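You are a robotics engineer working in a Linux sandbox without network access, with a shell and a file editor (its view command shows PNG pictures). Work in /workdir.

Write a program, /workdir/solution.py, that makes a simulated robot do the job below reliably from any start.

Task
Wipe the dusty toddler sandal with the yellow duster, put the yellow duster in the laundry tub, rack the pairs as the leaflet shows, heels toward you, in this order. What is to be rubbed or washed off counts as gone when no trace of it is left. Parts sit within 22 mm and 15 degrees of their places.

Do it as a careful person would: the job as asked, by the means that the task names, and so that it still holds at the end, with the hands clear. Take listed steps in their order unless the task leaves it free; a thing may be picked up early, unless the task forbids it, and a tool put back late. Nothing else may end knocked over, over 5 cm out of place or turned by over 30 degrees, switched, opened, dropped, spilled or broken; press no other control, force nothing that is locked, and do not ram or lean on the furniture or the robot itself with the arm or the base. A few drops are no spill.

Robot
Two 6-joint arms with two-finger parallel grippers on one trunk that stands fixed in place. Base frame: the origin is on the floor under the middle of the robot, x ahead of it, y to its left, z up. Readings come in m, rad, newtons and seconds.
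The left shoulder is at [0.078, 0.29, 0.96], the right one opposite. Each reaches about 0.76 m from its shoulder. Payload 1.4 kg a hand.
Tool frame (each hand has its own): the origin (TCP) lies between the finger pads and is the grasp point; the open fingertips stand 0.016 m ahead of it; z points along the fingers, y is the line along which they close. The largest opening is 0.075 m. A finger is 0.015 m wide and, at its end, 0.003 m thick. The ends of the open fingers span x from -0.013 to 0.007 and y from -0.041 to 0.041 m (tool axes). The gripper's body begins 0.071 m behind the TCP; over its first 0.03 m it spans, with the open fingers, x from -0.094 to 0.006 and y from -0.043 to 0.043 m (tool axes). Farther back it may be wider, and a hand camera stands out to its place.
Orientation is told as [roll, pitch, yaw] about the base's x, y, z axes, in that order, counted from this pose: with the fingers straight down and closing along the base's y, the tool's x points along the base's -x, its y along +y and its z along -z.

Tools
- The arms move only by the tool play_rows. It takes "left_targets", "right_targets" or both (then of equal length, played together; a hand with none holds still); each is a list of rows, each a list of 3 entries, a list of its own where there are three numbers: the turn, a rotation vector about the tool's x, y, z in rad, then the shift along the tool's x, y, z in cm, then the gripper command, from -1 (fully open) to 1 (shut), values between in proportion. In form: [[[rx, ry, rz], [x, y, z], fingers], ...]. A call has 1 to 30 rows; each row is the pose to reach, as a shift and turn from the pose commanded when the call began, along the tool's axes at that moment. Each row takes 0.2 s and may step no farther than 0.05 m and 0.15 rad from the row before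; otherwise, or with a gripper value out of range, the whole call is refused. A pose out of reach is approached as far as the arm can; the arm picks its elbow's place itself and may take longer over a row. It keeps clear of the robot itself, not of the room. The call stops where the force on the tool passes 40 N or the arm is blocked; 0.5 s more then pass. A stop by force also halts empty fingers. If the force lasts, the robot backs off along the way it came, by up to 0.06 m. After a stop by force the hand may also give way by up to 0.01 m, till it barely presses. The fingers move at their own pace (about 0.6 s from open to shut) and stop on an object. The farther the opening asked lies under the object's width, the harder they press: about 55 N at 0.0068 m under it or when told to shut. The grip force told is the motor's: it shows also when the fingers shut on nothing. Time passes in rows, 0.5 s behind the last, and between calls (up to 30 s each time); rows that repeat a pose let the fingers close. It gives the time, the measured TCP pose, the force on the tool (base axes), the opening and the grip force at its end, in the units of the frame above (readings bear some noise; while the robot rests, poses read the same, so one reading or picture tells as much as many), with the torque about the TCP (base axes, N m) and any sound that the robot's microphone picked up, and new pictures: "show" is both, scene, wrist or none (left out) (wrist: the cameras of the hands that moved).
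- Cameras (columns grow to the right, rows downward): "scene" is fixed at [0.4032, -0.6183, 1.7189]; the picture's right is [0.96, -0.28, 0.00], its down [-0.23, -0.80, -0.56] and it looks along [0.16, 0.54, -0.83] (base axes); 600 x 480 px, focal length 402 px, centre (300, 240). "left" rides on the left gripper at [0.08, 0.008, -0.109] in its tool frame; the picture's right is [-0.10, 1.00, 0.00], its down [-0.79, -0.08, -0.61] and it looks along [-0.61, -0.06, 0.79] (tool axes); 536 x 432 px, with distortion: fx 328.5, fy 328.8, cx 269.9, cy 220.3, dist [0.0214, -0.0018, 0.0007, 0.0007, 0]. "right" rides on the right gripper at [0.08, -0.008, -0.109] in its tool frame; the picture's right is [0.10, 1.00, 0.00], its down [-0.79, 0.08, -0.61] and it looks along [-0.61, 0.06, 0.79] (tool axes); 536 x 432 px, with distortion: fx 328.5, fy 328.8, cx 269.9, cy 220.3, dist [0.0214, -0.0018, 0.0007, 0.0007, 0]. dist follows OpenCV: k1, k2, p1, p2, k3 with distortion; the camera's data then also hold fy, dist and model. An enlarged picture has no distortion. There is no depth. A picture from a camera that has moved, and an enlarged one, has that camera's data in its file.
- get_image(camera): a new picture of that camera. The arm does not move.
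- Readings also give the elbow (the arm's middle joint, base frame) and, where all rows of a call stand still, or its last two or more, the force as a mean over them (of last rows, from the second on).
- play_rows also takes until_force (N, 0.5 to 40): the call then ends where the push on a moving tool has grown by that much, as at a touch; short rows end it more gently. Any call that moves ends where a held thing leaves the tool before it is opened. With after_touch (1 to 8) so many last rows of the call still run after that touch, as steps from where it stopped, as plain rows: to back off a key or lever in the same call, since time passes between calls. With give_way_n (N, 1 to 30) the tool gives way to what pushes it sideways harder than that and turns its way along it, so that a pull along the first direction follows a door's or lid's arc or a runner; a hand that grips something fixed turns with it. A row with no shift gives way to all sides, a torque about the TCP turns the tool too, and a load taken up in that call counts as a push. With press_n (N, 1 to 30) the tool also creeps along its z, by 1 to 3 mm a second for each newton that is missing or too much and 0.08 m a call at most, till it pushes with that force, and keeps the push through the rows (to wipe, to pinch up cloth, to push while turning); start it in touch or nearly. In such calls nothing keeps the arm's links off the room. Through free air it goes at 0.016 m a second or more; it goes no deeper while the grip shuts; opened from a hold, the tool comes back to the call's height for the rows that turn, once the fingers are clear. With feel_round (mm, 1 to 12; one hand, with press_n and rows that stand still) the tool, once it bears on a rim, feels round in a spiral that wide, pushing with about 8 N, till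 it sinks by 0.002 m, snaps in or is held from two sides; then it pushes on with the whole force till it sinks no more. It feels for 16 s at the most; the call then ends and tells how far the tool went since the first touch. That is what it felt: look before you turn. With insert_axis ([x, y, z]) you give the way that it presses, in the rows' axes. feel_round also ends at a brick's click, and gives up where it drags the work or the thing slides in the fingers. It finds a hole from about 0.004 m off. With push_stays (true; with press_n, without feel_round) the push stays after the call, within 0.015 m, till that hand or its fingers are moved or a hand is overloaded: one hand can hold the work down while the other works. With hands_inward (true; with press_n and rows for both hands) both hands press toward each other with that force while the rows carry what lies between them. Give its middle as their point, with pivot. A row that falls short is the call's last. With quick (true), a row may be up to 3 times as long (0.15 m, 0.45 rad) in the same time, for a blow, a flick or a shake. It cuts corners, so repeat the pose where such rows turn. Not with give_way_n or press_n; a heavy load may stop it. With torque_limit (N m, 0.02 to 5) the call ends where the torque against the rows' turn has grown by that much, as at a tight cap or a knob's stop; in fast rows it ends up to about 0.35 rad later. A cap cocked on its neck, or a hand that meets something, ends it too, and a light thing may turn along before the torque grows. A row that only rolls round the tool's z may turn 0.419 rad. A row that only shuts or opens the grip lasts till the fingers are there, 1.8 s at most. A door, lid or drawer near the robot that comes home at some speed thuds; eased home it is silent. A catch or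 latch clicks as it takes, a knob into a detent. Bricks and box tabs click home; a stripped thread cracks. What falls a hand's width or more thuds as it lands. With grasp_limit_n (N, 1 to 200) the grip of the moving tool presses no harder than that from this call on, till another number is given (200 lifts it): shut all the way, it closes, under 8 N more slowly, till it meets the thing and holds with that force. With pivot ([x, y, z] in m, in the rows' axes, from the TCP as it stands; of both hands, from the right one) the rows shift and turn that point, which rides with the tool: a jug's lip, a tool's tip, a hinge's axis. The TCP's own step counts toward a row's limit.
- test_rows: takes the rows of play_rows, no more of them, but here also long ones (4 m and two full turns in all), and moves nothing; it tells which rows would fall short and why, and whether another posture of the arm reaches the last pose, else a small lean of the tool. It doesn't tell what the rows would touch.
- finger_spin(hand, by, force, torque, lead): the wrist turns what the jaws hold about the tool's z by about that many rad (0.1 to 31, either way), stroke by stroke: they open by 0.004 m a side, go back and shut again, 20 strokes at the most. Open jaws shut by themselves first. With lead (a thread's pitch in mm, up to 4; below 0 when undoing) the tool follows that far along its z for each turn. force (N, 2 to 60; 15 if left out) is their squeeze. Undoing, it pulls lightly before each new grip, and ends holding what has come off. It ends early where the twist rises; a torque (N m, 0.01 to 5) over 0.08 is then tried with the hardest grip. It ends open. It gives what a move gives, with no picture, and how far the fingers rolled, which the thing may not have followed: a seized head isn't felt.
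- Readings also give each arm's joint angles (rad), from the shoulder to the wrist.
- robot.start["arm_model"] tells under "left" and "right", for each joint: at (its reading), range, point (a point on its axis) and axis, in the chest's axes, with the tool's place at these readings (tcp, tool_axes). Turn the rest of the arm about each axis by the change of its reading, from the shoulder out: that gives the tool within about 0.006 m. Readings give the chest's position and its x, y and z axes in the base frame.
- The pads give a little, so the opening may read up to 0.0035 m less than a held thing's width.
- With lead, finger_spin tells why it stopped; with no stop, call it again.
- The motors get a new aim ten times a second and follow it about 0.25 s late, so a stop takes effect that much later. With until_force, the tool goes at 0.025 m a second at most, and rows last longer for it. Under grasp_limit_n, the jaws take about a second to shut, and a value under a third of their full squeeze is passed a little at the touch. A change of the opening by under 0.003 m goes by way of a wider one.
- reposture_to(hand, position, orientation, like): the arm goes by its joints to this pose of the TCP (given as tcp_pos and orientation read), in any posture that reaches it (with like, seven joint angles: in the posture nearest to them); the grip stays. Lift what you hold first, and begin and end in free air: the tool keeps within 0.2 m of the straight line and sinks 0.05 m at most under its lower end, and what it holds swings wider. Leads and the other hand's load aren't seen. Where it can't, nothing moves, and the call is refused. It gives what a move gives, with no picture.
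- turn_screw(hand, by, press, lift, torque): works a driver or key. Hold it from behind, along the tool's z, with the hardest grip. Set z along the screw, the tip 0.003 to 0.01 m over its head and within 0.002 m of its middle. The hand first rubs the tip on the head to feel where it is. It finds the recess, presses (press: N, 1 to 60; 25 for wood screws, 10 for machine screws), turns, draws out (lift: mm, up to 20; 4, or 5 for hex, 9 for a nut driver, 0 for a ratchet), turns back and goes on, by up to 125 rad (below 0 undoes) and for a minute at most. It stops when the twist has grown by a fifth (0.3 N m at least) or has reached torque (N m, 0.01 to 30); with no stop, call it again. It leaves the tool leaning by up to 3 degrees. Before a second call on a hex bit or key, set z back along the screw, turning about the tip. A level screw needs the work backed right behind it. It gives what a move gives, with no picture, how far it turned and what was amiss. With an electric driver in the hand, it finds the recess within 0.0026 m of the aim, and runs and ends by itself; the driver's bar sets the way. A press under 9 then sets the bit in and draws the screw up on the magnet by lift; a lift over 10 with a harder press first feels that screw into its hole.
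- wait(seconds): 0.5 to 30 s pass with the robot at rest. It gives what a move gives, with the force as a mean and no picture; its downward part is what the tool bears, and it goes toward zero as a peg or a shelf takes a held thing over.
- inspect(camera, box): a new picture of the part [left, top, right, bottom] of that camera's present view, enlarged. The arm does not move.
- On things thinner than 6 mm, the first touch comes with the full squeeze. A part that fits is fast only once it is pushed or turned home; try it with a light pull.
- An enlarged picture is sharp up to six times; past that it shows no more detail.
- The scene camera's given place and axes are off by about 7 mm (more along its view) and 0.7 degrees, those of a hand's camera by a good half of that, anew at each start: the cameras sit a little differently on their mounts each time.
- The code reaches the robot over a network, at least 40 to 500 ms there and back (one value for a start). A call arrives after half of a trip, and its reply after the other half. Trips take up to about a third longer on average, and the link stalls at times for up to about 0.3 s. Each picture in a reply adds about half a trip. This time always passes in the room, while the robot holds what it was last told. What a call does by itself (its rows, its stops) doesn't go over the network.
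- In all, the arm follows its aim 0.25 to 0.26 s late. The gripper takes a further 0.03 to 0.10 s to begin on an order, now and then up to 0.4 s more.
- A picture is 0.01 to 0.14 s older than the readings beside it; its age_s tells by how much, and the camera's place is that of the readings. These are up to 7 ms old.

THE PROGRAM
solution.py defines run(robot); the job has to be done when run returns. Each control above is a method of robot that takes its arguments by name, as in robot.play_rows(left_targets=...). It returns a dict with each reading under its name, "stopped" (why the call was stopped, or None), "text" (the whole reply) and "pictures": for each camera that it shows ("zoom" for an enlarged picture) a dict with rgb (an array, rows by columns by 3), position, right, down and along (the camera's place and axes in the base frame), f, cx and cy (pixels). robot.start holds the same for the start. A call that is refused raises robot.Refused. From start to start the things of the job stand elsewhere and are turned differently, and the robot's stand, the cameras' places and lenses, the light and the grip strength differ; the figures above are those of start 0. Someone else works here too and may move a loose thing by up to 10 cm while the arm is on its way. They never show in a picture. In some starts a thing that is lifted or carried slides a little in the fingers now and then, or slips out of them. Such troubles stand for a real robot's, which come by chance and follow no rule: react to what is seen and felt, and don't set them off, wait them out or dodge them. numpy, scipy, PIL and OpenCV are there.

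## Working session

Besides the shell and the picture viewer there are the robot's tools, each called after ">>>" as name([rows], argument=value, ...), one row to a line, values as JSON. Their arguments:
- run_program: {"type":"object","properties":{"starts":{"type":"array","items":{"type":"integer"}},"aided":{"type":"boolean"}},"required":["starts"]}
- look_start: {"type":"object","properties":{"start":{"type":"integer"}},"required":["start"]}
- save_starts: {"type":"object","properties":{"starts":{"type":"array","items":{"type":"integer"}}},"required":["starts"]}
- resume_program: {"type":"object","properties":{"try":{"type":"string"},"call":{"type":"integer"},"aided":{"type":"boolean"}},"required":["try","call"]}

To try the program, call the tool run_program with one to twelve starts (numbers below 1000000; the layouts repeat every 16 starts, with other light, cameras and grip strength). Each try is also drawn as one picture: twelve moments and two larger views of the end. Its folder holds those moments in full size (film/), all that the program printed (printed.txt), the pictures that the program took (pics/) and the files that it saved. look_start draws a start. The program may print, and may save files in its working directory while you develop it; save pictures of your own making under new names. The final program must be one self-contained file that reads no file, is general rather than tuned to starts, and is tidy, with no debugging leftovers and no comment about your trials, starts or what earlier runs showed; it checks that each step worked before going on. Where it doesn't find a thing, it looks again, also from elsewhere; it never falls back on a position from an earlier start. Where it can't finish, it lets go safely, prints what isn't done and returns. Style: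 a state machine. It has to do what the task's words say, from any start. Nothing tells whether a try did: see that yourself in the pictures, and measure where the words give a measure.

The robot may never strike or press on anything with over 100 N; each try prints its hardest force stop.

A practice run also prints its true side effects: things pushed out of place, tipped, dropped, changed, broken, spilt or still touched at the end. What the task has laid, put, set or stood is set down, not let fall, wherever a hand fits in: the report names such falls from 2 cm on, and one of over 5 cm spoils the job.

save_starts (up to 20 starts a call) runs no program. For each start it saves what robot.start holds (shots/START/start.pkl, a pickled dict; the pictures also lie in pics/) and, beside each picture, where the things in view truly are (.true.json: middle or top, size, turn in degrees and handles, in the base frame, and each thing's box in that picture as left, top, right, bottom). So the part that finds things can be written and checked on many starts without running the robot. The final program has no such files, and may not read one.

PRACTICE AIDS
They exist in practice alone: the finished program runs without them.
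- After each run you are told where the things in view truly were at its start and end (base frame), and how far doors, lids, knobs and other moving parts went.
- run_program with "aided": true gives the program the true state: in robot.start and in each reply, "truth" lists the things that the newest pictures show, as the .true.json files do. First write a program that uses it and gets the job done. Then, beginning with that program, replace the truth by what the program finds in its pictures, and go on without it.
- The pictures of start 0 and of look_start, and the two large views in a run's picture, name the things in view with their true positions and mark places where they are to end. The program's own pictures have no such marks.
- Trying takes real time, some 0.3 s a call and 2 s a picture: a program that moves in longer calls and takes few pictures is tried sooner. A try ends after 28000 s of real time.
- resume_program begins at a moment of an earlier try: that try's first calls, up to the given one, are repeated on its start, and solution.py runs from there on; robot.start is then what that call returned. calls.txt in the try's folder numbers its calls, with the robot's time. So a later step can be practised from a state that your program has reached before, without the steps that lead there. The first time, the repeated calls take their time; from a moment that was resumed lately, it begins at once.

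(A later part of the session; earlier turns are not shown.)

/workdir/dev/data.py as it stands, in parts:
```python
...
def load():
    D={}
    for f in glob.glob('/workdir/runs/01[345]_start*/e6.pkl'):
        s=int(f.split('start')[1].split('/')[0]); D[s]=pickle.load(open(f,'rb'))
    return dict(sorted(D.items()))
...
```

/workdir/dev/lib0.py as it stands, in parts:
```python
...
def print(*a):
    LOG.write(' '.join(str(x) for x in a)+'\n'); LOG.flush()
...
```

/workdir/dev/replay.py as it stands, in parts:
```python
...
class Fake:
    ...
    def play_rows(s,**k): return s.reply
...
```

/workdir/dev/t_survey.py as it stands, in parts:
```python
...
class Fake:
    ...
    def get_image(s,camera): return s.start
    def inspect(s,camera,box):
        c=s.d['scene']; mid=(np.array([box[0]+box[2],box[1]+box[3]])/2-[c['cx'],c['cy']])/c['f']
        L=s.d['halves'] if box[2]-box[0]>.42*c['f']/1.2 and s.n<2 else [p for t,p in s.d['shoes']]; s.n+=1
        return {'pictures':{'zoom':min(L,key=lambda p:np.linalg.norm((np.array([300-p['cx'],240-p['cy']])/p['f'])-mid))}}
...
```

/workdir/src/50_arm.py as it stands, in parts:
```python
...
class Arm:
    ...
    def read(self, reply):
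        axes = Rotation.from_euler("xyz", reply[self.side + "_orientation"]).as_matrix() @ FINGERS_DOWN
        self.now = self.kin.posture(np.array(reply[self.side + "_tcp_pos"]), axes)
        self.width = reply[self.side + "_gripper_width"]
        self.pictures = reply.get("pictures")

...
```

```bash
cd /workdir; sed -n 359,432p runs/034_start77/log.txt | cut -c1-200
```

```text
400 t814 APPROACH right trainer left tilt0 st-0.04 roll0 f0 -> [468, 118, 740] 0 cost2.46
   sight#403 left q[-25, 61, 49, -6] w[6, 1, -3] inn[3, -1, 2, -7, -7, 1] rra:2.3/0.1 lcl:2.5/0.5 rcl:2.3/0.4 rsa:2.3/0.2 ltr:0.0/0.0 rtr:1.7/1.0
     right trainer moved[2, 1] -1  true[486, 255, 740] 0 tilt0 d[-12, -1] -1
403 t829 PICK 
   sight#405 left q[-24, 61, 48, -6] w[6, 1, -3] inn[0, 0, 0, -2, -2, 2] ltr:1.4/0.3 rtr:1.6/1.0
     right trainer moved[0, 1] -0  true[486, 255, 740] 0 tilt0 d[-12, -1] -1
   settle left [-1, -4, -4]->[-1, 0, 0] calls..407
   settle left [-1, 0, 8]->[-1, -1, 0] calls..409
   grip#410 left right trainer w0.0431 at[433, 254, 780]
410 t844 PLACE 
   DROP 412 right trainer [436, 212, 810]
!! PLACE: test drop right trainer
413 t847 RECOVER 
414 t850 SURVEY 
416 t850 CHOOSE 
416 t850 SEARCH 
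   found right trainer None
416 t850 LOOK_AROUND 
   sight#418 right q[-13, -43, 15, 16] w[-26, 2, 1] inn[0, 1, 1, 1, -4, -1] ttu:2.4/0.8 lsl:2.5/1.0
   sight#420 right q[-14, -43, 16, 16] w[-26, 2, 1] inn[0, -1, 1, 1, -3, -2] rra:2.0/0.4 ttu:2.2/0.9 lsl:0.0/0.0
   sight#422 right q[-14, -44, 16, 16] w[-26, 3, 1] inn[0, 1, 0, 1, -1, 0] rra:2.4/0.5 ttu:2.3/0.2 ltr:2.3/0.4 lsl:2.5/0.4
   sight#424 right q[-12, -44, 16, 15] w[-27, 4, 1] inn[0, 2, 1, 2, -1, 2] rra:2.4/0.7 ttu:2.2/0.6 ltr:0.0/0.0
424 t892 CHOOSE 
424 t892 EXAMINE 
   sight#426 right q[-13, -43, 16, 16] w[-27, 3, 0] inn[0, -2, 0, -3, 0, -3] rra:2.5/0.2 rsa:0.0/0.0 ltr:2.5/0.7 rtr:1.0/0.7
     right trainer moved[2, 18] -15 [  2. 179.] true[665, -39, 780] 2 tilt0 d[105, 28] -105
!! EXAMINE: the right trainer is not where it was
426 t906 RECOVER 
427 t917 SURVEY 
429 t917 CHOOSE 
429 t917 SEARCH 
   found right trainer None
429 t917 LOOK_AROUND 
   sight#431 right q[-14, -44, 16, 16] w[-27, 3, 0] inn[0, 0, 0, -1, -2, -2] ttu:2.4/0.8 lsl:2.6/1.0
   sight#433 right q[-15, -44, 16, 16] w[-27, 3, 0] inn[0, -1, 0, 0, -1, -2] rra:1.9/0.4 ttu:2.2/0.9 lsl:0.0/0.0
   sight#435 right q[-15, -44, 16, 16] w[-27, 3, 0] inn[1, 0, 0, 1, 1, 0] rra:2.4/0.5 ttu:2.3/0.3 rsa:0.0/0.0 ltr:2.3/0.4 lsl:2.5/0.5
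   sight#437 right q[-13, -45, 17, 15] w[-27, 4, 0] inn[0, 2, 0, 3, -1, 3] rra:2.4/0.7 ttu:2.2/0.7 ltr:0.0/0.0
437 t957 CHOOSE 
437 t957 EXAMINE 
   sight#439 right q[-14, -44, 16, 16] w[-27, 4, 0] inn[0, -1, 0, -2, 0, -1] rra:0.0/0.0 rsa:0.0/0.0 ltr:2.5/0.7 rtr:0.9/0.9
     right trainer moved[-44, 3] 2 [ 12. 169.] true[665, -39, 780] 2 tilt0 d[59, 13] -88
!! EXAMINE: the right trainer is not where it was
439 t966 RECOVER 
440 t976 SURVEY 
442 t976 CHOOSE 
442 t976 SEARCH 
442 t976 LOOK_AROUND 
   sight#444 right q[-14, -45, 16, 15] w[-28, 4, 0] inn[0, 0, 0, -1, -1, -2] ttu:2.4/0.8 lsl:2.6/1.0
   sight#446 right q[-15, -45, 16, 15] w[-28, 3, 0] inn[0, -2, 0, -1, -1, -3] rra:2.0/0.4 ttu:2.2/0.9 lsl:0.0/0.0
   sight#448 right q[-15, -45, 16, 16] w[-28, 4, 0] inn[0, 1, 0, 0, 1, 1] rra:2.5/0.5 ttu:2.3/0.2 ltr:2.3/0.4 lsl:2.5/0.4 rsl:0.0/0.0
   sight#450 right q[-14, -46, 17, 15] w[-28, 5, 0] inn[0, 2, 0, 2, -1, 3] rra:2.5/0.7 ttu:2.2/0.7 ltr:2.0/0.1
450 t997 CHOOSE 
450 t997 EXAMINE 
   sight#452 right q[-15, -45, 17, 16] w[-28, 4, 0] inn[0, -2, 0, -3, 1, -1] rra:2.6/0.1 rsa:2.3/0.1 ltr:2.4/0.7 rtr:0.9/0.6
     right trainer moved[1, 6] -9 [  2. 177.] true[665, -39, 780] 2 tilt0 d[105, 15] -106
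!! EXAMINE: the right trainer is not where it was
452 t1011 RECOVER 
453 t1021 SURVEY 
455 t1021 CHOOSE 
455 t1021 SEARCH 
455 t1021 LOOK_AROUND 
   sight#457 right q[-15, -45, 17, 16] w[-28, 4, 0] inn[0, 0, 0, 0, -1, -2] ttu:2.4/0.8 lsl:2.5/1.0
   sight#459 right q[-16, -46, 16, 16] w[-29, 4, 0] inn[-1, -1, 0, -1, -1, -2] rra:1.9/0.4 ttu:2.2/0.9 lsl:0.0/0.0
   sight#461 right q[-16, -46, 17, 16] w[-28, 4, 0] inn[0, 1, 0, 0, 1, 2] rra:2.4/0.5 ttu:2.3/0.3 ltr:2.2/0.4 lsl:2.5/0.4
   sight#463 right q[-15, -46, 17, 15] w[-28, 5, 0] inn[0, 2, 0, 2, 0, 2] rra:2.4/0.7 ttu:2.2/0.6 ltr:0.0/0.0
463 t1042 CHOOSE 
463 t1042 EXAMINE 
   sight#465 right q[-15, -46, 17, 16] w[-28, 5, 0] inn[0, -1, 0, -2, 0, -1] rra:0.0/0.0 rsa:0.0/0.0 ltr:2.6/0.7 rtr:1.1/0.9
     right trainer moved[-43, 3] 3 [ 12. 169.] true[665, -39, 780] 2 tilt0 d[59, 13] -88
!! EXAMINE: the right trainer is not where it was
465 t1055 RECOVER 
466 t1066 SURVEY 
468 t1066 CHOOSE 
468 t1066 SEARCH 
```

```bash
cd /workdir; for s in 73 78 65; do echo == $s; n=$(grep -n "not where it was" runs/034_start$s/log.txt | head -1 | cut -d: -f1); sed -n "$((n-22)),$((n+24))p" runs/034_start$s/log.txt | grep -v settle | sed -E 's/q\[[^]]*\] w\[[^]]*\] inn\[[^]]*\]//' | cut -c1-170; done
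```

```text
== 73
353 t731 SEARCH 
   found right trainer None
353 t731 EXAMINE 
   sight#355 left  rra:2.0/0.4 lcl:0.0/0.0 rcl:2.2/0.8 lsa:2.2/1.0 ltr:1.7/1.0 rsa:1.9/1.0
     right sandal moved[1, 0] -1  true[718, 88, 780] -1 tilt0 d[-6, -15] -1
355 t762 SURVEY 
   TILT [('toddler trainer', 98, [619, 70, 793])]
357 t762 CHOOSE 
357 t762 SEARCH 
358 t773 SURVEY 
   TILT [('toddler trainer', 98, [619, 70, 793])]
   found right trainer None
360 t773 LOOK_AROUND 
   sight#362 right  ttu:2.2/0.5 lsl:2.5/1.0
   sight#364 right  rra:2.0/0.3 ttu:2.2/0.9 lsl:0.0/0.0
   sight#366 right  rra:2.3/0.3 ttu:2.3/0.2 lsl:2.5/1.0 rsl:1.7/0.3
   sight#368 right  rra:2.4/0.7 ttu:2.3/0.7 ltr:1.9/0.1
   sight#370 right  rra:2.4/0.3 ttu:0.0/0.0 ltr:2.4/0.7 rsl:2.3/1.0
370 t833 CHOOSE 
370 t833 EXAMINE 
   sight#372 right  rra:2.5/0.3 lcl:1.8/0.3 rcl:2.1/0.9 lsa:1.9/1.0 rsa:1.0/0.3 ltr:2.0/0.4 rsl:2.5/0.4 rtr:0.9/1.0
     right trainer moved[7, -31] -21 [ 3. 91.] true[619, 70, 758] -93 tilt98 d[-46, -59] -76
!! EXAMINE: the right trainer is not where it was
372 t845 RECOVER 
373 t857 SURVEY 
   TILT [('toddler trainer', 98, [619, 70, 793])]
375 t857 CHOOSE 
375 t857 SEARCH 
   found right trainer None
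375 t857 LOOK_AROUND 
   sight#377 right  ttu:2.2/0.5 lsl:2.5/1.0
   sight#379 right  rra:2.0/0.3 ttu:2.2/0.9 lsl:0.0/0.0
   sight#381 right  rra:2.2/0.3 ttu:2.3/0.2 lsl:2.4/1.0 rsl:1.7/0.3
   sight#383 right  rra:2.4/0.7 ttu:2.3/0.7 ltr:1.7/0.1
   sight#385 right  rra:2.5/0.3 ttu:2.3/0.1 ltr:2.4/0.6 rsl:2.2/1.0
385 t910 CHOOSE 
385 t910 EXAMINE 
   sight#387 right  rra:2.5/0.3 lcl:0.0/0.0 rcl:2.2/0.8 lsa:1.9/1.0 rsa:1.1/0.5 ltr:2.0/0.3 rsl:2.5/0.4 rtr:1.3/1.0
     right trainer moved[8, -33] -16 [-2. 98.] true[619, 70, 758] -93 tilt98 d[-43, -60] -74
!! EXAMINE: the right trainer is not where it was
387 t923 RECOVER 
388 t934 SURVEY 
   TILT [('toddler trainer', 98, [619, 70, 793])]
390 t934 CHOOSE 
390 t934 SEARCH 
390 t934 LOOK_AROUND 
   sight#392 right  ttu:2.1/0.5 lsl:2.5/1.0
== 78
259 t535 APPROACH right sandal left tilt39 st-0.04 roll0 f0 -> [672, 42, 780] 0 cost1.37
   sight#261 left  rra:2.5/0.5 ttu:2.3/0.5 rcl:2.0/0.3 lsa:2.0/1.0 ltr:2.0/1.0 lsl:2.4/0.2 rsl:1.8/0.8 rsa:2.3/1.0
     right sandal moved[4, 1] 0  true[487, -162, 740] 2 tilt0 d[11, 4] 1
261 t542 PICK 
   sight#263 left  rra:2.4/0.5 ttu:2.2/0.3 lsa:2.1/0.6 ltr:1.9/0.1 rsl:2.1/0.9 rsa:2.4/1.0
     right sandal moved[0, -1] 0  true[487, -162, 740] 2 tilt0 d[11, 3] 1
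   grip#269 left right sandal w0.0443 at[457, -161, 754]
269 t556 PLACE 
   DROP 271 right sandal [545, -78, 828]
!! PLACE: test drop right sandal
272 t561 RECOVER 
273 t566 SURVEY 
   TILT [('toddler sandal', 20, [531, -115, 784])]
275 t566 CHOOSE 
275 t566 SEARCH 
   found right sandal true[531, -115, 761] 2 tilt20 d[82, -40] 88
276 t566 CHOOSE 
276 t566 EXAMINE 
   sight#278 right  rra:2.6/0.4 lsa:0.0/0.0 rsl:2.1/0.3 rsa:1.0/1.0
     right sandal moved[-32, 36] 112 [-18.  -9.] true[531, -115, 761] 2 tilt20 d[50, -5] -161
!! EXAMINE: the right sandal is not where it was
278 t580 RECOVER 
279 t591 SURVEY 
   TILT [('toddler sandal', 20, [531, -115, 784])]
281 t591 CHOOSE 
281 t591 SEARCH 
   found right sandal true[531, -115, 761] 2 tilt20 d[26, -33] -31
282 t591 CHOOSE 
282 t591 EXAMINE 
   sight#284 right  rra:2.6/0.5 ltr:2.2/0.3 rsl:2.1/0.4 rsa:2.4/0.9
     right sandal moved[-8, 38] 31 [-20.  -1.] true[531, -115, 761] 2 tilt20 d[18, 4] 0
284 t605 SURVEY 
   TILT [('toddler sandal', 20, [531, -115, 784])]
286 t605 CHOOSE 
286 t605 APPROACH right slip-on right tilt18 st0.0 roll-18 f3 -> [490, 103, 740] 315 cost4.48
   sight#288 right  rcl:0.0/0.0 rsa:2.3/0.7 rsl:2.4/1.0
     right slip-on moved[-1, 2] -3  true[481, -71, 740] -180 tilt0 d[7, 5] -0
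288 t618 PICK 
   sight#290 right  rra:2.4/0.3 ttu:2.2/0.2 rsa:2.3/1.0 rsl:2.6/0.9
     right slip-on moved[1, -1] 1  true[481, -71, 740] -180 tilt0 d[8, 4] 1
   grip#294 right right slip-on w0.0437 at[490, -67, 772]
294 t629 PLACE 
== 65
189 t394 APPROACH right clog left tilt21 st-0.04 roll0 f3 -> [491, 220, 740] 75 cost2.48
   sight#191 left  rra:1.8/0.3 ttu:0.0/0.0 lcl:2.1/0.6 lsa:1.7/0.6 rtr:2.3/0.7 rsl:0.0/0.0 rcl:2.3/1.0
     right clog moved[0, 1] -0  true[545, 459, 740] 148 tilt0 d[-3, -10] -0
191 t404 PICK 
   sight#193 left  rra:1.8/0.4 lcl:1.8/0.8 lsa:1.7/0.2 rtr:2.3/0.7 rcl:2.5/0.5
     right clog moved[0, 0] -0  true[545, 459, 740] 148 tilt0 d[-2, -10] -0
   grip#199 left right clog w0.0467 at[575, 426, 764]
199 t417 PLACE 
   DROP 201 right clog [502, 206, 854]
!! PLACE: test drop right clog
202 t422 RECOVER 
203 t427 SURVEY 
   TILT [('toddler clog', 47, [522, 297, 805])]
205 t427 CHOOSE 
205 t427 SEARCH 
   found right clog true[715, 306, 780] 3 tilt0 d[-73, -426] 88
205 t427 CHOOSE 
205 t427 EXAMINE 
   sight#207 right  rra:2.3/0.4 lcl:2.4/0.9 lsa:2.2/0.5 rsa:2.1/1.0 ltr:2.0/0.3 rtr:0.9/0.8 rsl:1.9/0.8 rcl:0.3/1.0
     right clog moved[47, -38] 83 [ 6. 97.] true[715, 306, 780] 3 tilt0 d[-26, -464] 171
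!! EXAMINE: the right clog is not where it was
207 t464 RECOVER 
208 t476 SURVEY 
   TILT [('toddler clog', 47, [522, 297, 805])]
210 t476 CHOOSE 
210 t476 SEARCH 
   found right clog true[715, 306, 780] 3 tilt0 d[-73, -426] 88
210 t476 CHOOSE 
210 t476 EXAMINE 
   sight#212 right  rra:2.3/0.4 lcl:2.1/0.9 lsa:2.1/0.5 rsa:2.0/1.0 ltr:2.0/0.3 rtr:0.9/0.9 rsl:1.8/0.8 rcl:0.2/0.8
     right clog moved[53, -41] -89 [ 3. 83.] true[715, 306, 780] 3 tilt0 d[-20, -467] -1
!! EXAMINE: the right clog is not where it was
212 t513 RECOVER 
213 t523 SURVEY 
   TILT [('toddler clog', 47, [522, 297, 805])]
215 t523 CHOOSE 
215 t523 SEARCH 
215 t523 LOOK_AROUND 
   sight#217 right  ttu:2.2/0.6 ltr:1.9/0.4 lsl:2.3/1.0
   sight#219 right  rra:2.0/0.5 ttu:2.0/0.8
   sight#221 right  rra:2.4/0.3 ttu:2.3/0.1 rsa:2.2/1.0 ltr:1.9/1.0 lsl:2.4/1.0 rsl:1.8/0.3
   sight#223 right  rra:2.4/0.7 ttu:2.2/0.6 rsa:1.8/0.1
   sight#225 right  rra:2.5/0.5 lcl:0.0/0.0 lsa:2.1/0.9 rsa:2.1/1.0 ltr:2.0/1.0 rsl:1.9/1.0
   sight#227 right  rra:2.5/0.9 ttu:2.4/0.3 rsa:0.0/0.0 rsl:0.0/0.0
   sight#229 right  rra:2.5/0.6 lcl:2.2/0.4 lsa:2.2/1.0 rsa:2.0/0.4 rtr:0.1/0.6 rsl:2.3/1.0
```

```bash
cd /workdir
cat src/50_arm.py; python3 - <<'E'
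import pickle,numpy as np
calls,snaps=pickle.load(open('runs/034_start75/rec.pkl','rb'))
for c in calls:
    if 62<=c[0]<=137: 
        r=c[3]
        print(c[0],c[1],c[2] if c[1]=='inspect' else '', r.get('left_tcp_pos'), r.get('left_orientation'), r.get('left_wrist_force'), r.get('left_gripper_width')) if c[0] in (64,65,84,85,86,108,109,110) or c[0]>119 else None
E
```

```text
# ---------------------------------------------------------------- moving an arm

def hand_balls(opening):
    """The outside of a hand, as balls (x, y, z, radius in tool axes): fingers first, then body, wrist and camera."""
    finger = np.array([(5, 3, 16), (-7, 3, 16), (7, 5, 0), (-20, 4, 0), (7, 9, -15), (-32, 5, -15), (7, 14, -30),
                       (-45, 6, -30), (7, 23, -51), (-30, 16, -51), (-68, 8, -44), (-90, 8, -58), (7, 34, -60)]) / 1000
    finger = np.c_[finger + [0, opening / 2, 0], np.zeros(len(finger))]
    rest = np.array([(-10, 27, -85, 17), (-10, -27, -85, 17), (-78, 27, -85, 17), (-78, -27, -85, 17),
                     (-44, 0, -166, 50), (40, 0, -130, 12), (89, 8, -121, 20), (89, -8, -121, 20)]) / 1000
    return np.vstack([finger, finger * [1, -1, 1, 1], rest])


# By how much each joint's order has to lead it to overcome its friction (rad).
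FRICTION = np.array([0.0035, 0.013, 0.005, 0.004, 0.0045, 0.0045])

# How large an arm's faults may be: each joint against its reading, the arm's place, the camera's shift and turn.
FAULTS = np.array([0.012, 0.006, 0.006, 0.055, 0.03, 0.03] + [0.012, 0.012, 0.006] + [0.003] * 3 + [0.007] * 3)
TRUST = 0.85


class Arm:
    """Plays tool paths and keeps the latest readings. Poses are as the scene camera has them, postures as read.

    The `faults` lead from the one to the other. They are learnt from the hand's pictures; `doubt` is their covariance.
    """

    def __init__(self, robot, side):
        self.robot, self.side = robot, side
        self.kin = Kinematics(robot.start["arm_model"][side], np.array(robot.start["chest position"]))
        self.faults, self.doubt, self.mount = np.zeros(len(FAULTS)), np.diag(FAULTS ** 2), None
        self.read(robot.start)
        self.wanted, self.ordered = self.now, self.now
        self.opening, self.load = self.width, None
        self.rest = self.resting_posture(np.array(robot.start["pictures"]["scene"]["position"]))

    def resting_posture(self, eye):
        """A posture beside the robot, swung and folded back until the arm does not hide the table from this eye."""
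        table = grid(np.arange(0.38, 0.86, 0.04), span(0.6, 0.04), [TABLE])
        postures = np.linspace([1.15, 1.5, 1.6, 1.45, 0, 0], [1.7, 1.75, 2.0, 1.3, 0, 0], 6) * [SIDES[self.side], 1, 1, 1, 1, 1]
        return min(postures, key=lambda posture: (clearance(eye, table, self.balls(posture)) < 0).sum())

    def read(self, reply):
        axes = Rotation.from_euler("xyz", reply[self.side + "_orientation"]).as_matrix() @ FINGERS_DOWN
        self.now = self.kin.posture(np.array(reply[self.side + "_tcp_pos"]), axes)
        self.width = reply[self.side + "_gripper_width"]
        self.pictures = reply.get("pictures")

    def pose(self, posture):
        position, axes = self.kin.pose(posture + self.faults[:6])
        return position + self.faults[6:9], axes

    def posture(self, position, axes):
        return self.kin.posture(position - self.faults[6:9], axes) - self.faults[:6]

    def slack(self, position, axes):
        return self.kin.slack(self.posture(position, axes))

    @property
    def position(self):
        return self.pose(self.now)[0]

    @property
    def axes(self):
        return self.pose(self.now)[1]

    @property
    def aim(self):
        return self.pose(self.wanted)[0]

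    @property
    def lag(self):
        """How far the tool stands above its aim."""
        return self.position[2] - self.aim[2]

    @property
    def parked(self):
        return np.abs(self.now - self.rest).max() < 0.1

    @property
    def holds(self):
        """The thing that the fingers were shut on, as long as they still feel it."""
        return self.load if self.width > 0.0006 else None

    @property
    def influence(self):
        """How each of the faults (columns) sways the hand's camera."""
        positions, axes = self.pose(self.now + 1e-4 * np.eye(6))
        joints = np.c_[positions - self.position, turn_vector(axes @ self.axes.T)].T / 1e-4
        return np.c_[joints, np.eye(6, 3), np.kron(np.eye(2), self.axes)]

    @property
    def spread(self):
        """The covariance of the sway that the hand's camera may have."""
        return self.influence @ self.doubt @ self.influence.T + np.diag([0.001] * 3 + [0.006] * 3) ** 2

    def learn(self, sway, spread):
        """A picture has shown the camera to be swayed by this much, with this covariance left. It is not fully trusted."""
        gain = self.doubt @ self.influence.T @ np.linalg.inv(self.spread)
        self.doubt = self.doubt - TRUST * gain @ (self.spread - spread) @ gain.T + np.diag(np.minimum(0.12 * FAULTS, 0.002)) ** 2
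        self.faults = self.faults + gain @ sway

    def photograph(self):
        """A picture of this hand's camera, taken with open fingers, as a view from where the hand is taken to be."""
        self.stand(show="wrist")
        view = View(self.pictures[self.side])
        view.pivot, axes = self.kin.pose(self.now)
        view = view.swayed(np.r_[self.position - view.pivot, turn_vector(self.axes @ axes.T)])
        if self.mount is None:
            self.mount = mount_error(view, self.position, self.axes, self.width)
        view.eye, view.pivot = view.eye + self.axes @ self.mount, self.position
        view.hide(finger_cover(self.position, self.axes, self.width))
        return view.swayed(self.influence[:, 9:] @ self.faults[9:])

    def balls(self, posture):
        """Balls that cover the whole arm in a posture."""
        joints, axes = self.kin.chain(posture + self.faults[:6])
        links = np.linspace(joints[:3], joints[1:4], 7).reshape(-1, 3)
        hand = hand_balls(self.width)
        centres = np.vstack([links, joints[-1] + hand[:, :3] @ axes.T]) + self.faults[6:9]
        return np.c_[centres, np.r_[np.linspace([0.06, 0.09, 0.08], [0.08, 0.08, 0.1], 7).ravel(), hand[:, 3] + 0.02]]

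    def follow(self, postures, step=0.04):
        """Pass through closely spaced postures in rows of about `step` metres, each joint's order leading it."""
        wanted = np.vstack([self.wanted, self.kin.limited(postures)])
        orders = [self.ordered]
        for before, after in zip(wanted, wanted[1:]):
            orders.append(after + np.clip(orders[-1] - before + 6 * (after - before), -FRICTION, FRICTION))
        positions, axes = self.kin.pose(np.array(orders))
        turns = turn_vector(axes[1:] @ np.swapaxes(axes[:-1], 1, 2))
        legs = np.maximum(np.linalg.norm(np.diff(positions, axis=0), axis=1) / step,
                          np.linalg.norm(turns, axis=1) / min(0.14, 5 * step))
        marks = np.r_[0, np.cumsum(legs + 1e-9)]
        rows = make_interp_spline(marks, orders, k=1)(np.linspace(0, marks[-1], int(marks[-1]) + 2)[1:])
        for first in range(0, len(rows), 30):
            self.play(rows[first:first + 30])
        self.wanted = wanted[-1]

    def play(self, orders, **options):
        (start, start_axes), (positions, axes) = self.kin.pose(self.ordered), self.kin.pose(orders)
        fingers = float(np.clip(1 - 2 * self.opening / FULL_OPENING, -1, 1))
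        turns, shifts = turn_vector(start_axes.T @ axes), 100 * (positions - start) @ start_axes
        rows = [[by.tolist(), shift.tolist(), fingers] for by, shift in zip(turns, shifts)]
        reply = self.robot.play_rows(**{self.side + "_targets": rows}, **options)
        self.read(reply)
        self.ordered = orders[-1]
        if reply["stopped"] or "out of reach" in reply["text"]:
            self.wanted = self.ordered = self.now
            raise Trouble(f"the {self.side} hand was stopped: {reply['stopped'] or 'out of reach'}")

    def stand(self, rows=1, **options):
        self.play(np.tile(self.ordered, (rows, 1)), **options)

    def grip(self, thing):
        self.opening, self.load = 0.0, thing
        self.stand(3)

    def release(self, opening):
        self.opening, self.load = min(opening, FULL_OPENING), None
        self.stand(3)

    def move(self, position, step, axes=None):
        """Move the aim in a straight line."""
        start, start_axes = self.pose(self.wanted)
        twist = np.zeros(3) if axes is None else turn_vector(axes @ start_axes.T)
        parts = np.linspace(0, 1, 21)[1:, None]
        self.follow(self.posture(start + parts * (position - start), turn(parts * twist) @ start_axes), step)

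    def shift(self, by, step):
        self.move(self.aim + by, step)

    def settle(self, position, axes, within=0.003, tries=2):
        """Make up for what the soft joints still lag, in free air. Gives what is left of the way."""
        for _ in range(tries):
            twist = turn_vector(axes @ self.axes.T)
            if np.linalg.norm(position - self.position) < within and np.linalg.norm(twist) < 12 * within:
                break
            self.follow(self.wanted + np.linspace(0, 0.8, 5)[1:, None] * (self.posture(position, axes) - self.now), 0.008)
        return position - self.position


64 play_rows  [0.4609, -0.1172, 0.9683] [-0.005, -0.675, -0.805] [-0.2, -0.2, -1.3] 0.003
65 inspect {'camera': 'scene', 'box': [264, 233, 356, 307]} None None None None
84 play_rows  [0.3709, -0.0275, 0.7874] [-0.108, -0.548, -0.024] [1.9, -1.7, 2.6] 0.003
85 play_rows  [0.3692, -0.0252, 0.8153] [-0.059, -0.482, -0.066] [-0.3, -0.1, -1.1] 0.003
86 play_rows  [0.3499, -0.0215, 0.9637] [-0.065, -0.478, -0.065] [0.0, 0.3, -1.0] 0.003
108 play_rows  [0.3854, -0.0262, 0.7871] [-0.112, -0.543, -0.028] [2.0, -0.8, 1.9] 0.0025
109 play_rows  [0.3854, -0.0252, 0.8155] [-0.063, -0.475, -0.063] [-0.4, 0.8, -0.8] 0.0025
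110 play_rows  [0.3467, -0.0215, 0.9624] [-0.07, -0.471, -0.063] [-1.0, -0.5, -1.7] 0.0025
120 play_rows  [0.3881, -0.0254, 0.7852] [-0.063, -0.489, -0.061] [-1.2, -0.3, 5.3] 0.0026
121 play_rows  [0.3883, -0.0257, 0.7844] [-0.063, -0.492, -0.065] [-3.4, 0.4, 8.1] 0.0026
122 play_rows  [0.371, -0.0322, 0.7872] [-0.101, -0.562, -0.019] [2.6, -1.5, 2.7] 0.0026
123 play_rows  [0.3928, -0.0305, 0.7845] [-0.082, -0.473, -0.075] [-4.6, 0.2, 7.9] 0.0026
124 play_rows  [0.3688, -0.0328, 0.7874] [-0.126, -0.566, -0.005] [3.2, -2.1, 3.0] 0.0026
125 play_rows  [0.3997, -0.0288, 0.7843] [-0.094, -0.475, -0.072] [-5.2, 1.9, 6.7] 0.0026
126 play_rows  [0.3685, -0.028, 0.7875] [-0.133, -0.56, -0.005] [3.5, -1.8, 2.2] 0.0026
127 play_rows  [0.4116, -0.0248, 0.7851] [-0.098, -0.495, -0.051] [-5.8, 3.0, 6.5] 0.0026
128 play_rows  [0.3654, -0.0252, 0.787] [-0.119, -0.557, -0.014] [2.2, -0.9, 2.8] 0.0026
129 play_rows  [0.4061, -0.0241, 0.7854] [-0.098, -0.498, -0.052] [-2.8, 2.6, 6.5] 0.0025
130 play_rows  [0.3628, -0.0246, 0.7872] [-0.113, -0.544, -0.019] [1.3, -1.6, 3.4] 0.0025
131 play_rows  [0.4038, -0.0243, 0.7851] [-0.091, -0.489, -0.056] [-4.3, 2.3, 6.8] 0.0025
132 play_rows  [0.3677, -0.028, 0.7871] [-0.119, -0.555, -0.009] [2.6, -1.5, 1.5] 0.0025
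133 play_rows  [0.3639, -0.0253, 0.8112] [-0.058, -0.47, -0.063] [-0.1, 0.7, -2.8] 0.0025
134 play_rows  [0.3453, -0.0215, 0.962] [-0.061, -0.473, -0.058] [-0.5, 2.2, -2.9] 0.0025
135 play_rows  [0.464, -0.1104, 0.9675] [-0.004, -0.674, -0.81] [-5.2, 3.2, -2.4] 0.0025
136 inspect {'camera': 'scene', 'box': [265, 233, 357, 307]} None None None None
137 inspect {'camera': 'scene', 'box': [61, 168, 450, 480]} None None None None
```

```bash
cd /workdir; cat > solution.py <<'E'
import numpy as np, cv2
from scipy.spatial.transform import Rotation
def run(robot):
    r=robot.start
    A=Rotation.from_euler("xyz",[-0.06,-0.47,-0.063]).as_matrix()@np.diag([-1.,1,-1])
    ims=[]
    def look(tag):
        z=robot.inspect(camera='scene',box=[255,215,375,311]); h=robot.get_image(camera='left')
        a=cv2.resize(z['pictures']['zoom']['rgb'],(480,384)); b=cv2.resize(h['pictures']['left']['rgb'],(480,384))
        ims.append(np.vstack([a,b]))
        t=[t for t in z.get('truth',[]) if 'dusty' in t['name']]
        print(tag,[(t['centre'],t['tilt'],t['yaw']) for t in t])
    def go(v,n,g=1.0):
        r=robot.play_rows(left_targets=[[[0,0,0],(100*np.array(v)@A*(i+1)/n).tolist(),g] for i in range(n)])
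        print('  ',r['left_tcp_pos'],r['left_wrist_force'],r['left_gripper_width'])
    look('end of strokes')
    go([0,0,.045],3); look('up45')
    go([0,0,.04],3); look('up85')
    cv2.imwrite('exp.png',np.hstack(ims)[...,::-1])
E
```

```text
(no output)
```

>>> resume_program(try="034_start75", call=132, aided=true)

```text
start 75: the program ran to its end; ended at 315 s after 8 calls; force stops 0; side effects: tr duster is still touched; picture: runs/035_start75/film.png
truly, at the start (base frame, m): yellow duster middle [0.632, 0.349, 0.751]; dusty toddler sandal middle [0.441, -0.016, 0.763], turned -94.0 degrees; tub top [0.756, -0.49, 0.744], turned -59.0 degrees; toddler clog middle [0.432, 0.125, 0.765], turned -71.0 degrees; toddler clog middle [0.447, 0.363, 0.765], turned -86.0 degrees; toddler sandal middle [0.394, -0.229, 0.763], turned 21.0 degrees; toddler trainer middle [0.483, -0.528, 0.775], turned -121.0 degrees; toddler trainer middle [0.421, 0.227, 0.775], turned 89.0 degrees; toddler slip-on middle [0.464, -0.416, 0.767], turned -92.0 degrees; toddler slip-on middle [0.423, -0.103, 0.767], turned 88.0 degrees; toddler shoe rack middle [0.621, -0.05, 0.771], turned -90.0 degrees
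truly, at the end (base frame, m): yellow duster middle [0.385, 0.01, 0.818]; dusty toddler sandal middle [0.444, -0.016, 0.763], turned -94.0 degrees; tub top [0.756, -0.49, 0.744], turned -59.0 degrees; toddler clog middle [0.432, 0.125, 0.765], turned -71.0 degrees; toddler clog middle [0.447, 0.363, 0.765], turned -86.0 degrees; toddler sandal middle [0.394, -0.229, 0.763], turned 21.0 degrees; toddler trainer middle [0.483, -0.528, 0.775], turned -121.0 degrees; toddler trainer middle [0.421, 0.227, 0.775], turned 89.0 degrees; toddler slip-on middle [0.464, -0.416, 0.767], turned -92.0 degrees; toddler slip-on middle [0.423, -0.103, 0.767], turned 88.0 degrees; toddler shoe rack middle [0.621, -0.05, 0.771], turned -90.0 degrees
end of strokes [([0.443, -0.016, 0.765], 2, -94.0)]
   [0.3479, -0.0131, 0.8129] [0.3, 0.3, -0.9] 0.0027
up45 [([0.444, -0.016, 0.763], 0, -94.0)]
   [0.3482, -0.012, 0.8538] [-0.3, 0.3, -2.7] 0.0027
up85 [([0.444, -0.016, 0.763], 0, -94.0)]
```

View /workdir/runs/035_start75/exp.png

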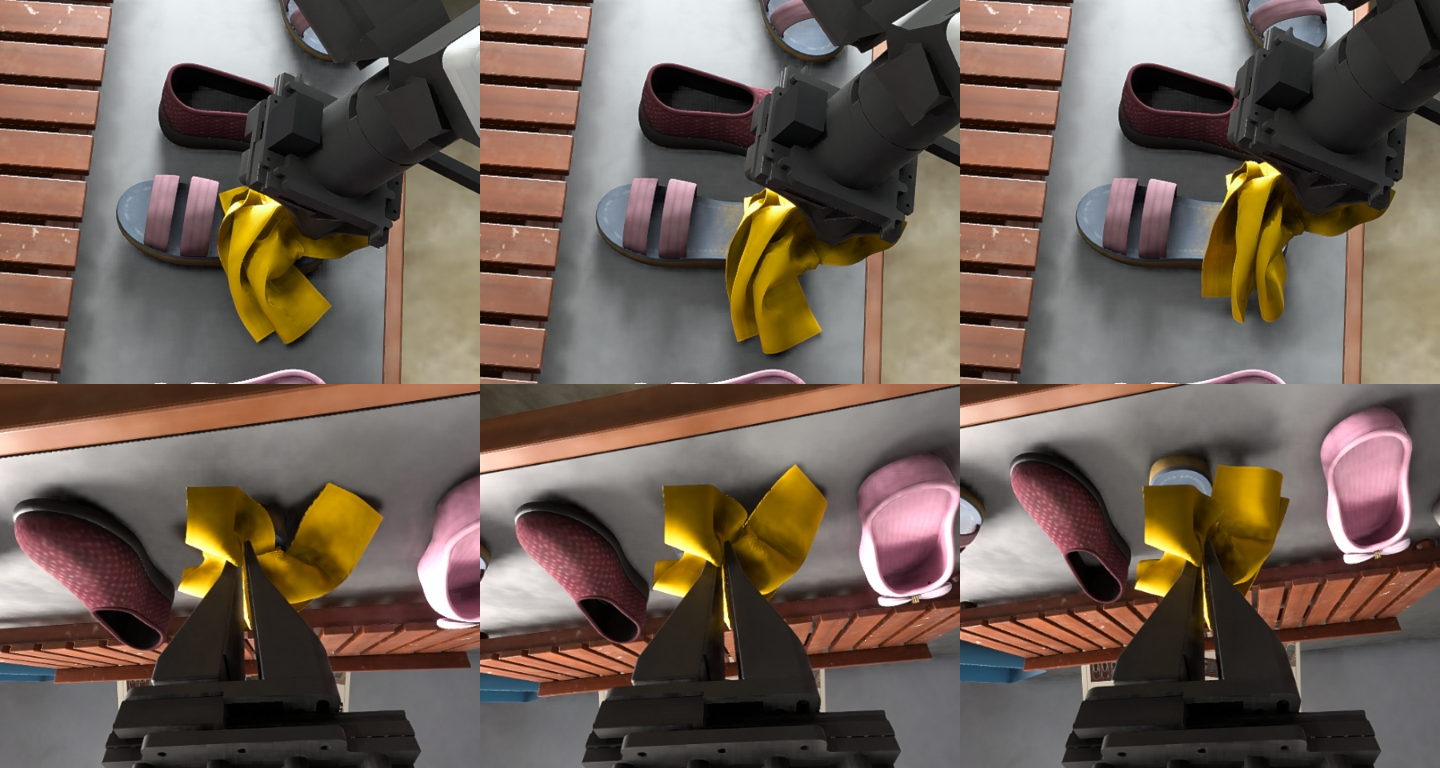

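```bash
cd /workdir; ls runs/035_start75; cat runs/035_start75/calls.txt | tail -12
```

```text
calls.txt
exp.png
film
film.png
pics
printed.txt
solution.py
129 305.1 s play_rows
130 306.8 s play_rows
131 308.4 s play_rows
132 310.2 s play_rows
133 310.4 s inspect
134 310.8 s get_image
135 312.2 s play_rows
136 312.4 s inspect
137 312.8 s get_image
138 314.2 s play_rows
139 314.5 s inspect
140 314.8 s get_image
```

```bash
cd /workdir; python3 - <<'E'
s=open('solution.py').read()
i=s.index("    look('end of strokes')"); j=s.index("    cv2.imwrite")
s=s[:i]+"""    look('after 133')
    go([0,0,.04],3); look('up70')
    go([-.02,0,.11],5); look('up180')
"""+s[j:]
s=s.replace("[255,215,375,311]","[245,195,395,315]")
open('solution.py','w').write(s)
E
```

```text
(no output)
```

>>> resume_program(try="034_start75", call=133, aided=true)

```text
start 75: the program ran to its end; ended at 317 s after 8 calls; force stops 0; side effects: tr duster is still touched; picture: runs/036_start75/film.png
truly, at the start (base frame, m): yellow duster middle [0.632, 0.349, 0.751]; dusty toddler sandal middle [0.441, -0.016, 0.763], turned -94.0 degrees; tub top [0.756, -0.49, 0.744], turned -59.0 degrees; toddler clog middle [0.432, 0.125, 0.765], turned -71.0 degrees; toddler clog middle [0.447, 0.363, 0.765], turned -86.0 degrees; toddler sandal middle [0.394, -0.229, 0.763], turned 21.0 degrees; toddler trainer middle [0.483, -0.528, 0.775], turned -121.0 degrees; toddler trainer middle [0.421, 0.227, 0.775], turned 89.0 degrees; toddler slip-on middle [0.464, -0.416, 0.767], turned -92.0 degrees; toddler slip-on middle [0.423, -0.103, 0.767], turned 88.0 degrees; toddler shoe rack middle [0.621, -0.05, 0.771], turned -90.0 degrees
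truly, at the end (base frame, m): yellow duster middle [0.383, -0.005, 0.928]; dusty toddler sandal middle [0.444, -0.016, 0.763], turned -94.0 degrees; tub top [0.756, -0.49, 0.744], turned -59.0 degrees; toddler clog middle [0.432, 0.125, 0.765], turned -71.0 degrees; toddler clog middle [0.447, 0.363, 0.765], turned -86.0 degrees; toddler sandal middle [0.394, -0.229, 0.763], turned 21.0 degrees; toddler trainer middle [0.483, -0.528, 0.775], turned -121.0 degrees; toddler trainer middle [0.421, 0.227, 0.775], turned 89.0 degrees; toddler slip-on middle [0.464, -0.416, 0.767], turned -92.0 degrees; toddler slip-on middle [0.423, -0.103, 0.767], turned 88.0 degrees; toddler shoe rack middle [0.621, -0.05, 0.771], turned -90.0 degrees
after 133 [([0.444, -0.016, 0.763], 0, -94.0)]
   [0.3666, -0.0267, 0.8545] [0.1, 0.3, -1.8] 0.0027
up70 [([0.444, -0.016, 0.763], 0, -94.0)]
   [0.3465, -0.024, 0.9645] [-0.7, 0.3, -0.6] 0.0027
up180 [([0.444, -0.016, 0.763], 0, -94.0)]
```

```bash
cd /workdir; ls runs/036_start75/pics; python3 - <<'E'
import cv2,glob,numpy as np
f=sorted(glob.glob('runs/036_start75/pics/*zoom*.png'))
print(f)
a=cv2.imread(f[-1]); cv2.imwrite('dev/a.png',cv2.resize(a[150:400,50:400],None,fx=3,fy=3,interpolation=cv2.INTER_CUBIC))
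E
```

```text
164_zoom.json
164_zoom.png
165_left.json
165_left.png
167_zoom.json
167_zoom.png
168_left.json
168_left.png
170_zoom.json
170_zoom.png
171_left.json
171_left.png
['runs/036_start75/pics/164_zoom.png', 'runs/036_start75/pics/167_zoom.png', 'runs/036_start75/pics/170_zoom.png']
```

View /workdir/dev/a.png

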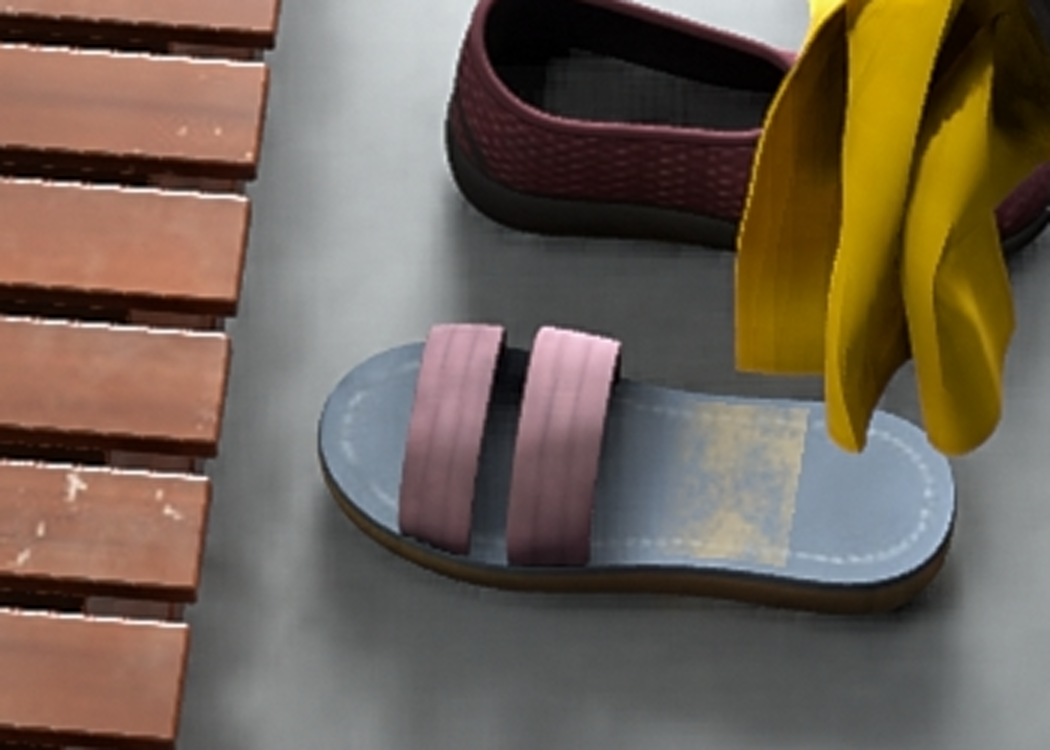

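```bash
cd /workdir; ls dev; cat dev/ed.py dev/x_skipduster.py dev/replay.py; nproc; free -g; sed -n 1,147p src/10_geometry.py | grep -nE "^def |^class |\"\"\"" | cut -c1-170
```

```text
a.png
b.png
build.sh
colours.pkl
colours.py
data.py
dbg.py
e1.py
e2.py
e3.py
e4.py
e5.py
e6.py
e7.py
e8.py
ed.py
env.py
feet0.py
final.py
fit.pkl
fit3.pkl
fit3.py
fit3_data.pkl
fit3_data.py
fitshape.py
fitshape2.py
handerr.pkl
hdr.py
joint0.pkl
joint1.pkl
kin.py
lib0.py
m0.png
m12.png
m6.png
montage.py
more_cases.py
mounts.pkl
mslip-on.png
mtrainer.png
places.py
replay.py
s1.pkl
s2.pkl
s3.pkl
s4.pkl
shifts.pkl
show.py
slides.py
src_022
src_026
t_cast.py
t_cast2.py
t_cover.py
t_ctl.py
t_ctl2.py
t_dust.py
t_e8.py
t_e8b.py
t_fallen.py
t_fallen2.py
t_fallen3.py
t_fallen4.py
t_fallen5.py
t_fallen6.py
t_fallen_data.py
t_joint.py
t_joint2.py
t_joint3.py
t_joint4.py
t_lead.py
t_lead2.py
t_lead3.py
t_mem.py
t_multi.py
t_plan.py
t_rack.py
t_rack_sum.py
t_rest.py
t_seq.py
t_sights.py
t_slips.py
t_survey.py
t_truecam.py
truecam.pkl
util.py
v.py
wipes.py
x_drop.py
x_dusteronly.py
x_feet.py
x_percept.py
x_skipduster.py
x_tumble.py
def sub(f,a,b,n=1):
    f='/workdir/src/'+f; s=open(f).read(); assert s.count(a)>=1,(f,a); assert n!=1 or s.count(a)==1,(f,a,s.count(a)); open(f,'w').write(s.replace(a,b))
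def between(f,a,b,new):
    f='/workdir/src/'+f; s=open(f).read(); i=s.index(a); j=s.index(b,i+1) if b else len(s); open(f,'w').write(s[:i]+new+s[j:])
def setup(job):
    job.clean_looks=4; job.stowed=True
    job.note_duster=lambda: None
import sys; sys.path.insert(0,'/workdir/dev')
UPTO='9'
exec(open('/workdir/dev/env.py').read())
def log(*a): pass
def mm(v): return (np.asarray(v)*1000).round().astype(int).tolist()
class Fake:
    Refused=ValueError
    def __init__(s,start): s.start=start; s.reply=None
    def play_rows(s,**k): return s.reply
_S={}
def start_of(run):
    s=int(run.split('start')[1])%16
    if s not in _S:
        d=pickle.load(open(f'/workdir/shots/{s}/start.pkl','rb')); _S[s]=d
    return _S[s]
class Replay:
    def __init__(s,run):
        s.run=run; s.calls,s.snaps,s.P=rec(run); s.C={c[0]:c for c in s.calls}
        s.robot=Fake(start_of(run)); s.job=Job(s.robot); s.scene=s.job.scene
        s.things={t.name:t for t in [s.scene.rack,s.scene.tub,s.scene.duster,s.scene.leaflet]+s.scene.shoes}
        s.arms={a.side:a for a in s.job.arms}
    def load(s,snap):
        for k,p in snap['poses'].items(): s.things[k].put(None if p is None else np.r_[p,0,0][:6])
        for k,a in snap['arms'].items():
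            for kk,v in a.items(): setattr(s.arms[k],kk,v)
        s.scene.ground=snap['ground']
        for n in range(snap['n'],0,-1):
            if 'left_tcp_pos' in s.C[n][3]:
                for a in s.arms.values(): a.read(s.C[n][3])
                break
    def sights(s):
        st=None
        for sn in s.snaps:
            if isinstance(sn['tag'],str): st=sn['tag']; continue
            n=sn['n']+1
            if n not in s.P: continue
            s.load(sn); side=sn['tag'][1]
            s.robot.reply=dict(s.C[n][3],pictures={side:loadpic(s.P[n])})
            yield n,st,s.arms[side],s.things.get(sn['tag'][2])
    def truth(s,n,shoe,p):
        T=[t for t in s.C[n][3].get('truth') or [] if shoe.name.split()[1] in t['name'] and 'centre' in t and 'size' in t]
        if not T: return None
        return tpose(min(T,key=lambda t:np.linalg.norm(np.array(t['centre'][:2])-p[:2])))
2
               total        used        free      shared  buff/cache   available
Mem:               3           0           3           0           0           3
Swap:              0           0           0
3:def turn(vector):
7:def turn_vector(matrix):
11:def about(axis, angle):
12:    """Rotation matrices about base axis 0, 1 or 2, for one angle or an array of them."""
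21:def attitude(yaw, tilt, lean=0.0):
22:    """Tool axes: fingers down, leaned sideways, tilted forward, then turned to the yaw."""
26:def wrap(angle):
30:def grid(*axes):
31:    """All combinations of the values along the axes, one to a row."""
35:def span(half, step):
40:def level(position, heading):
41:    """The pose (x, y, z, heading, pitch, roll) of a thing that stands upright."""
45:def askew(pose):
49:def quarters(roll):
50:    """The quarter turns that a shoe has rolled by: 0 on its sole, 1 or -1 on a side, 2 or -2 upside down."""
54:def axes_of(pose):
58:def placed(points, pose):
59:    """Points of a thing's own frame, for the thing at one pose or at each of an array of them."""
63:def spot(point, pose):
67:def unplaced(points, pose):
71:def clearance(eye, points, balls):
72:    """By how much the lines of sight to the points miss all of the balls (x, y, z, radius)."""
80:class Kinematics:
81:    """Closed-form model of one arm.
84:    """
109:        """The postures for tool poses; for those that are too far, with the elbow at its straightest."""
125:        """The least room (rad) that any joint has left; with none a pose is out of reach."""
132:        """Shoulder, elbow, wrist joint, wrist centre and TCP of postures, and the tool's axes."""
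```

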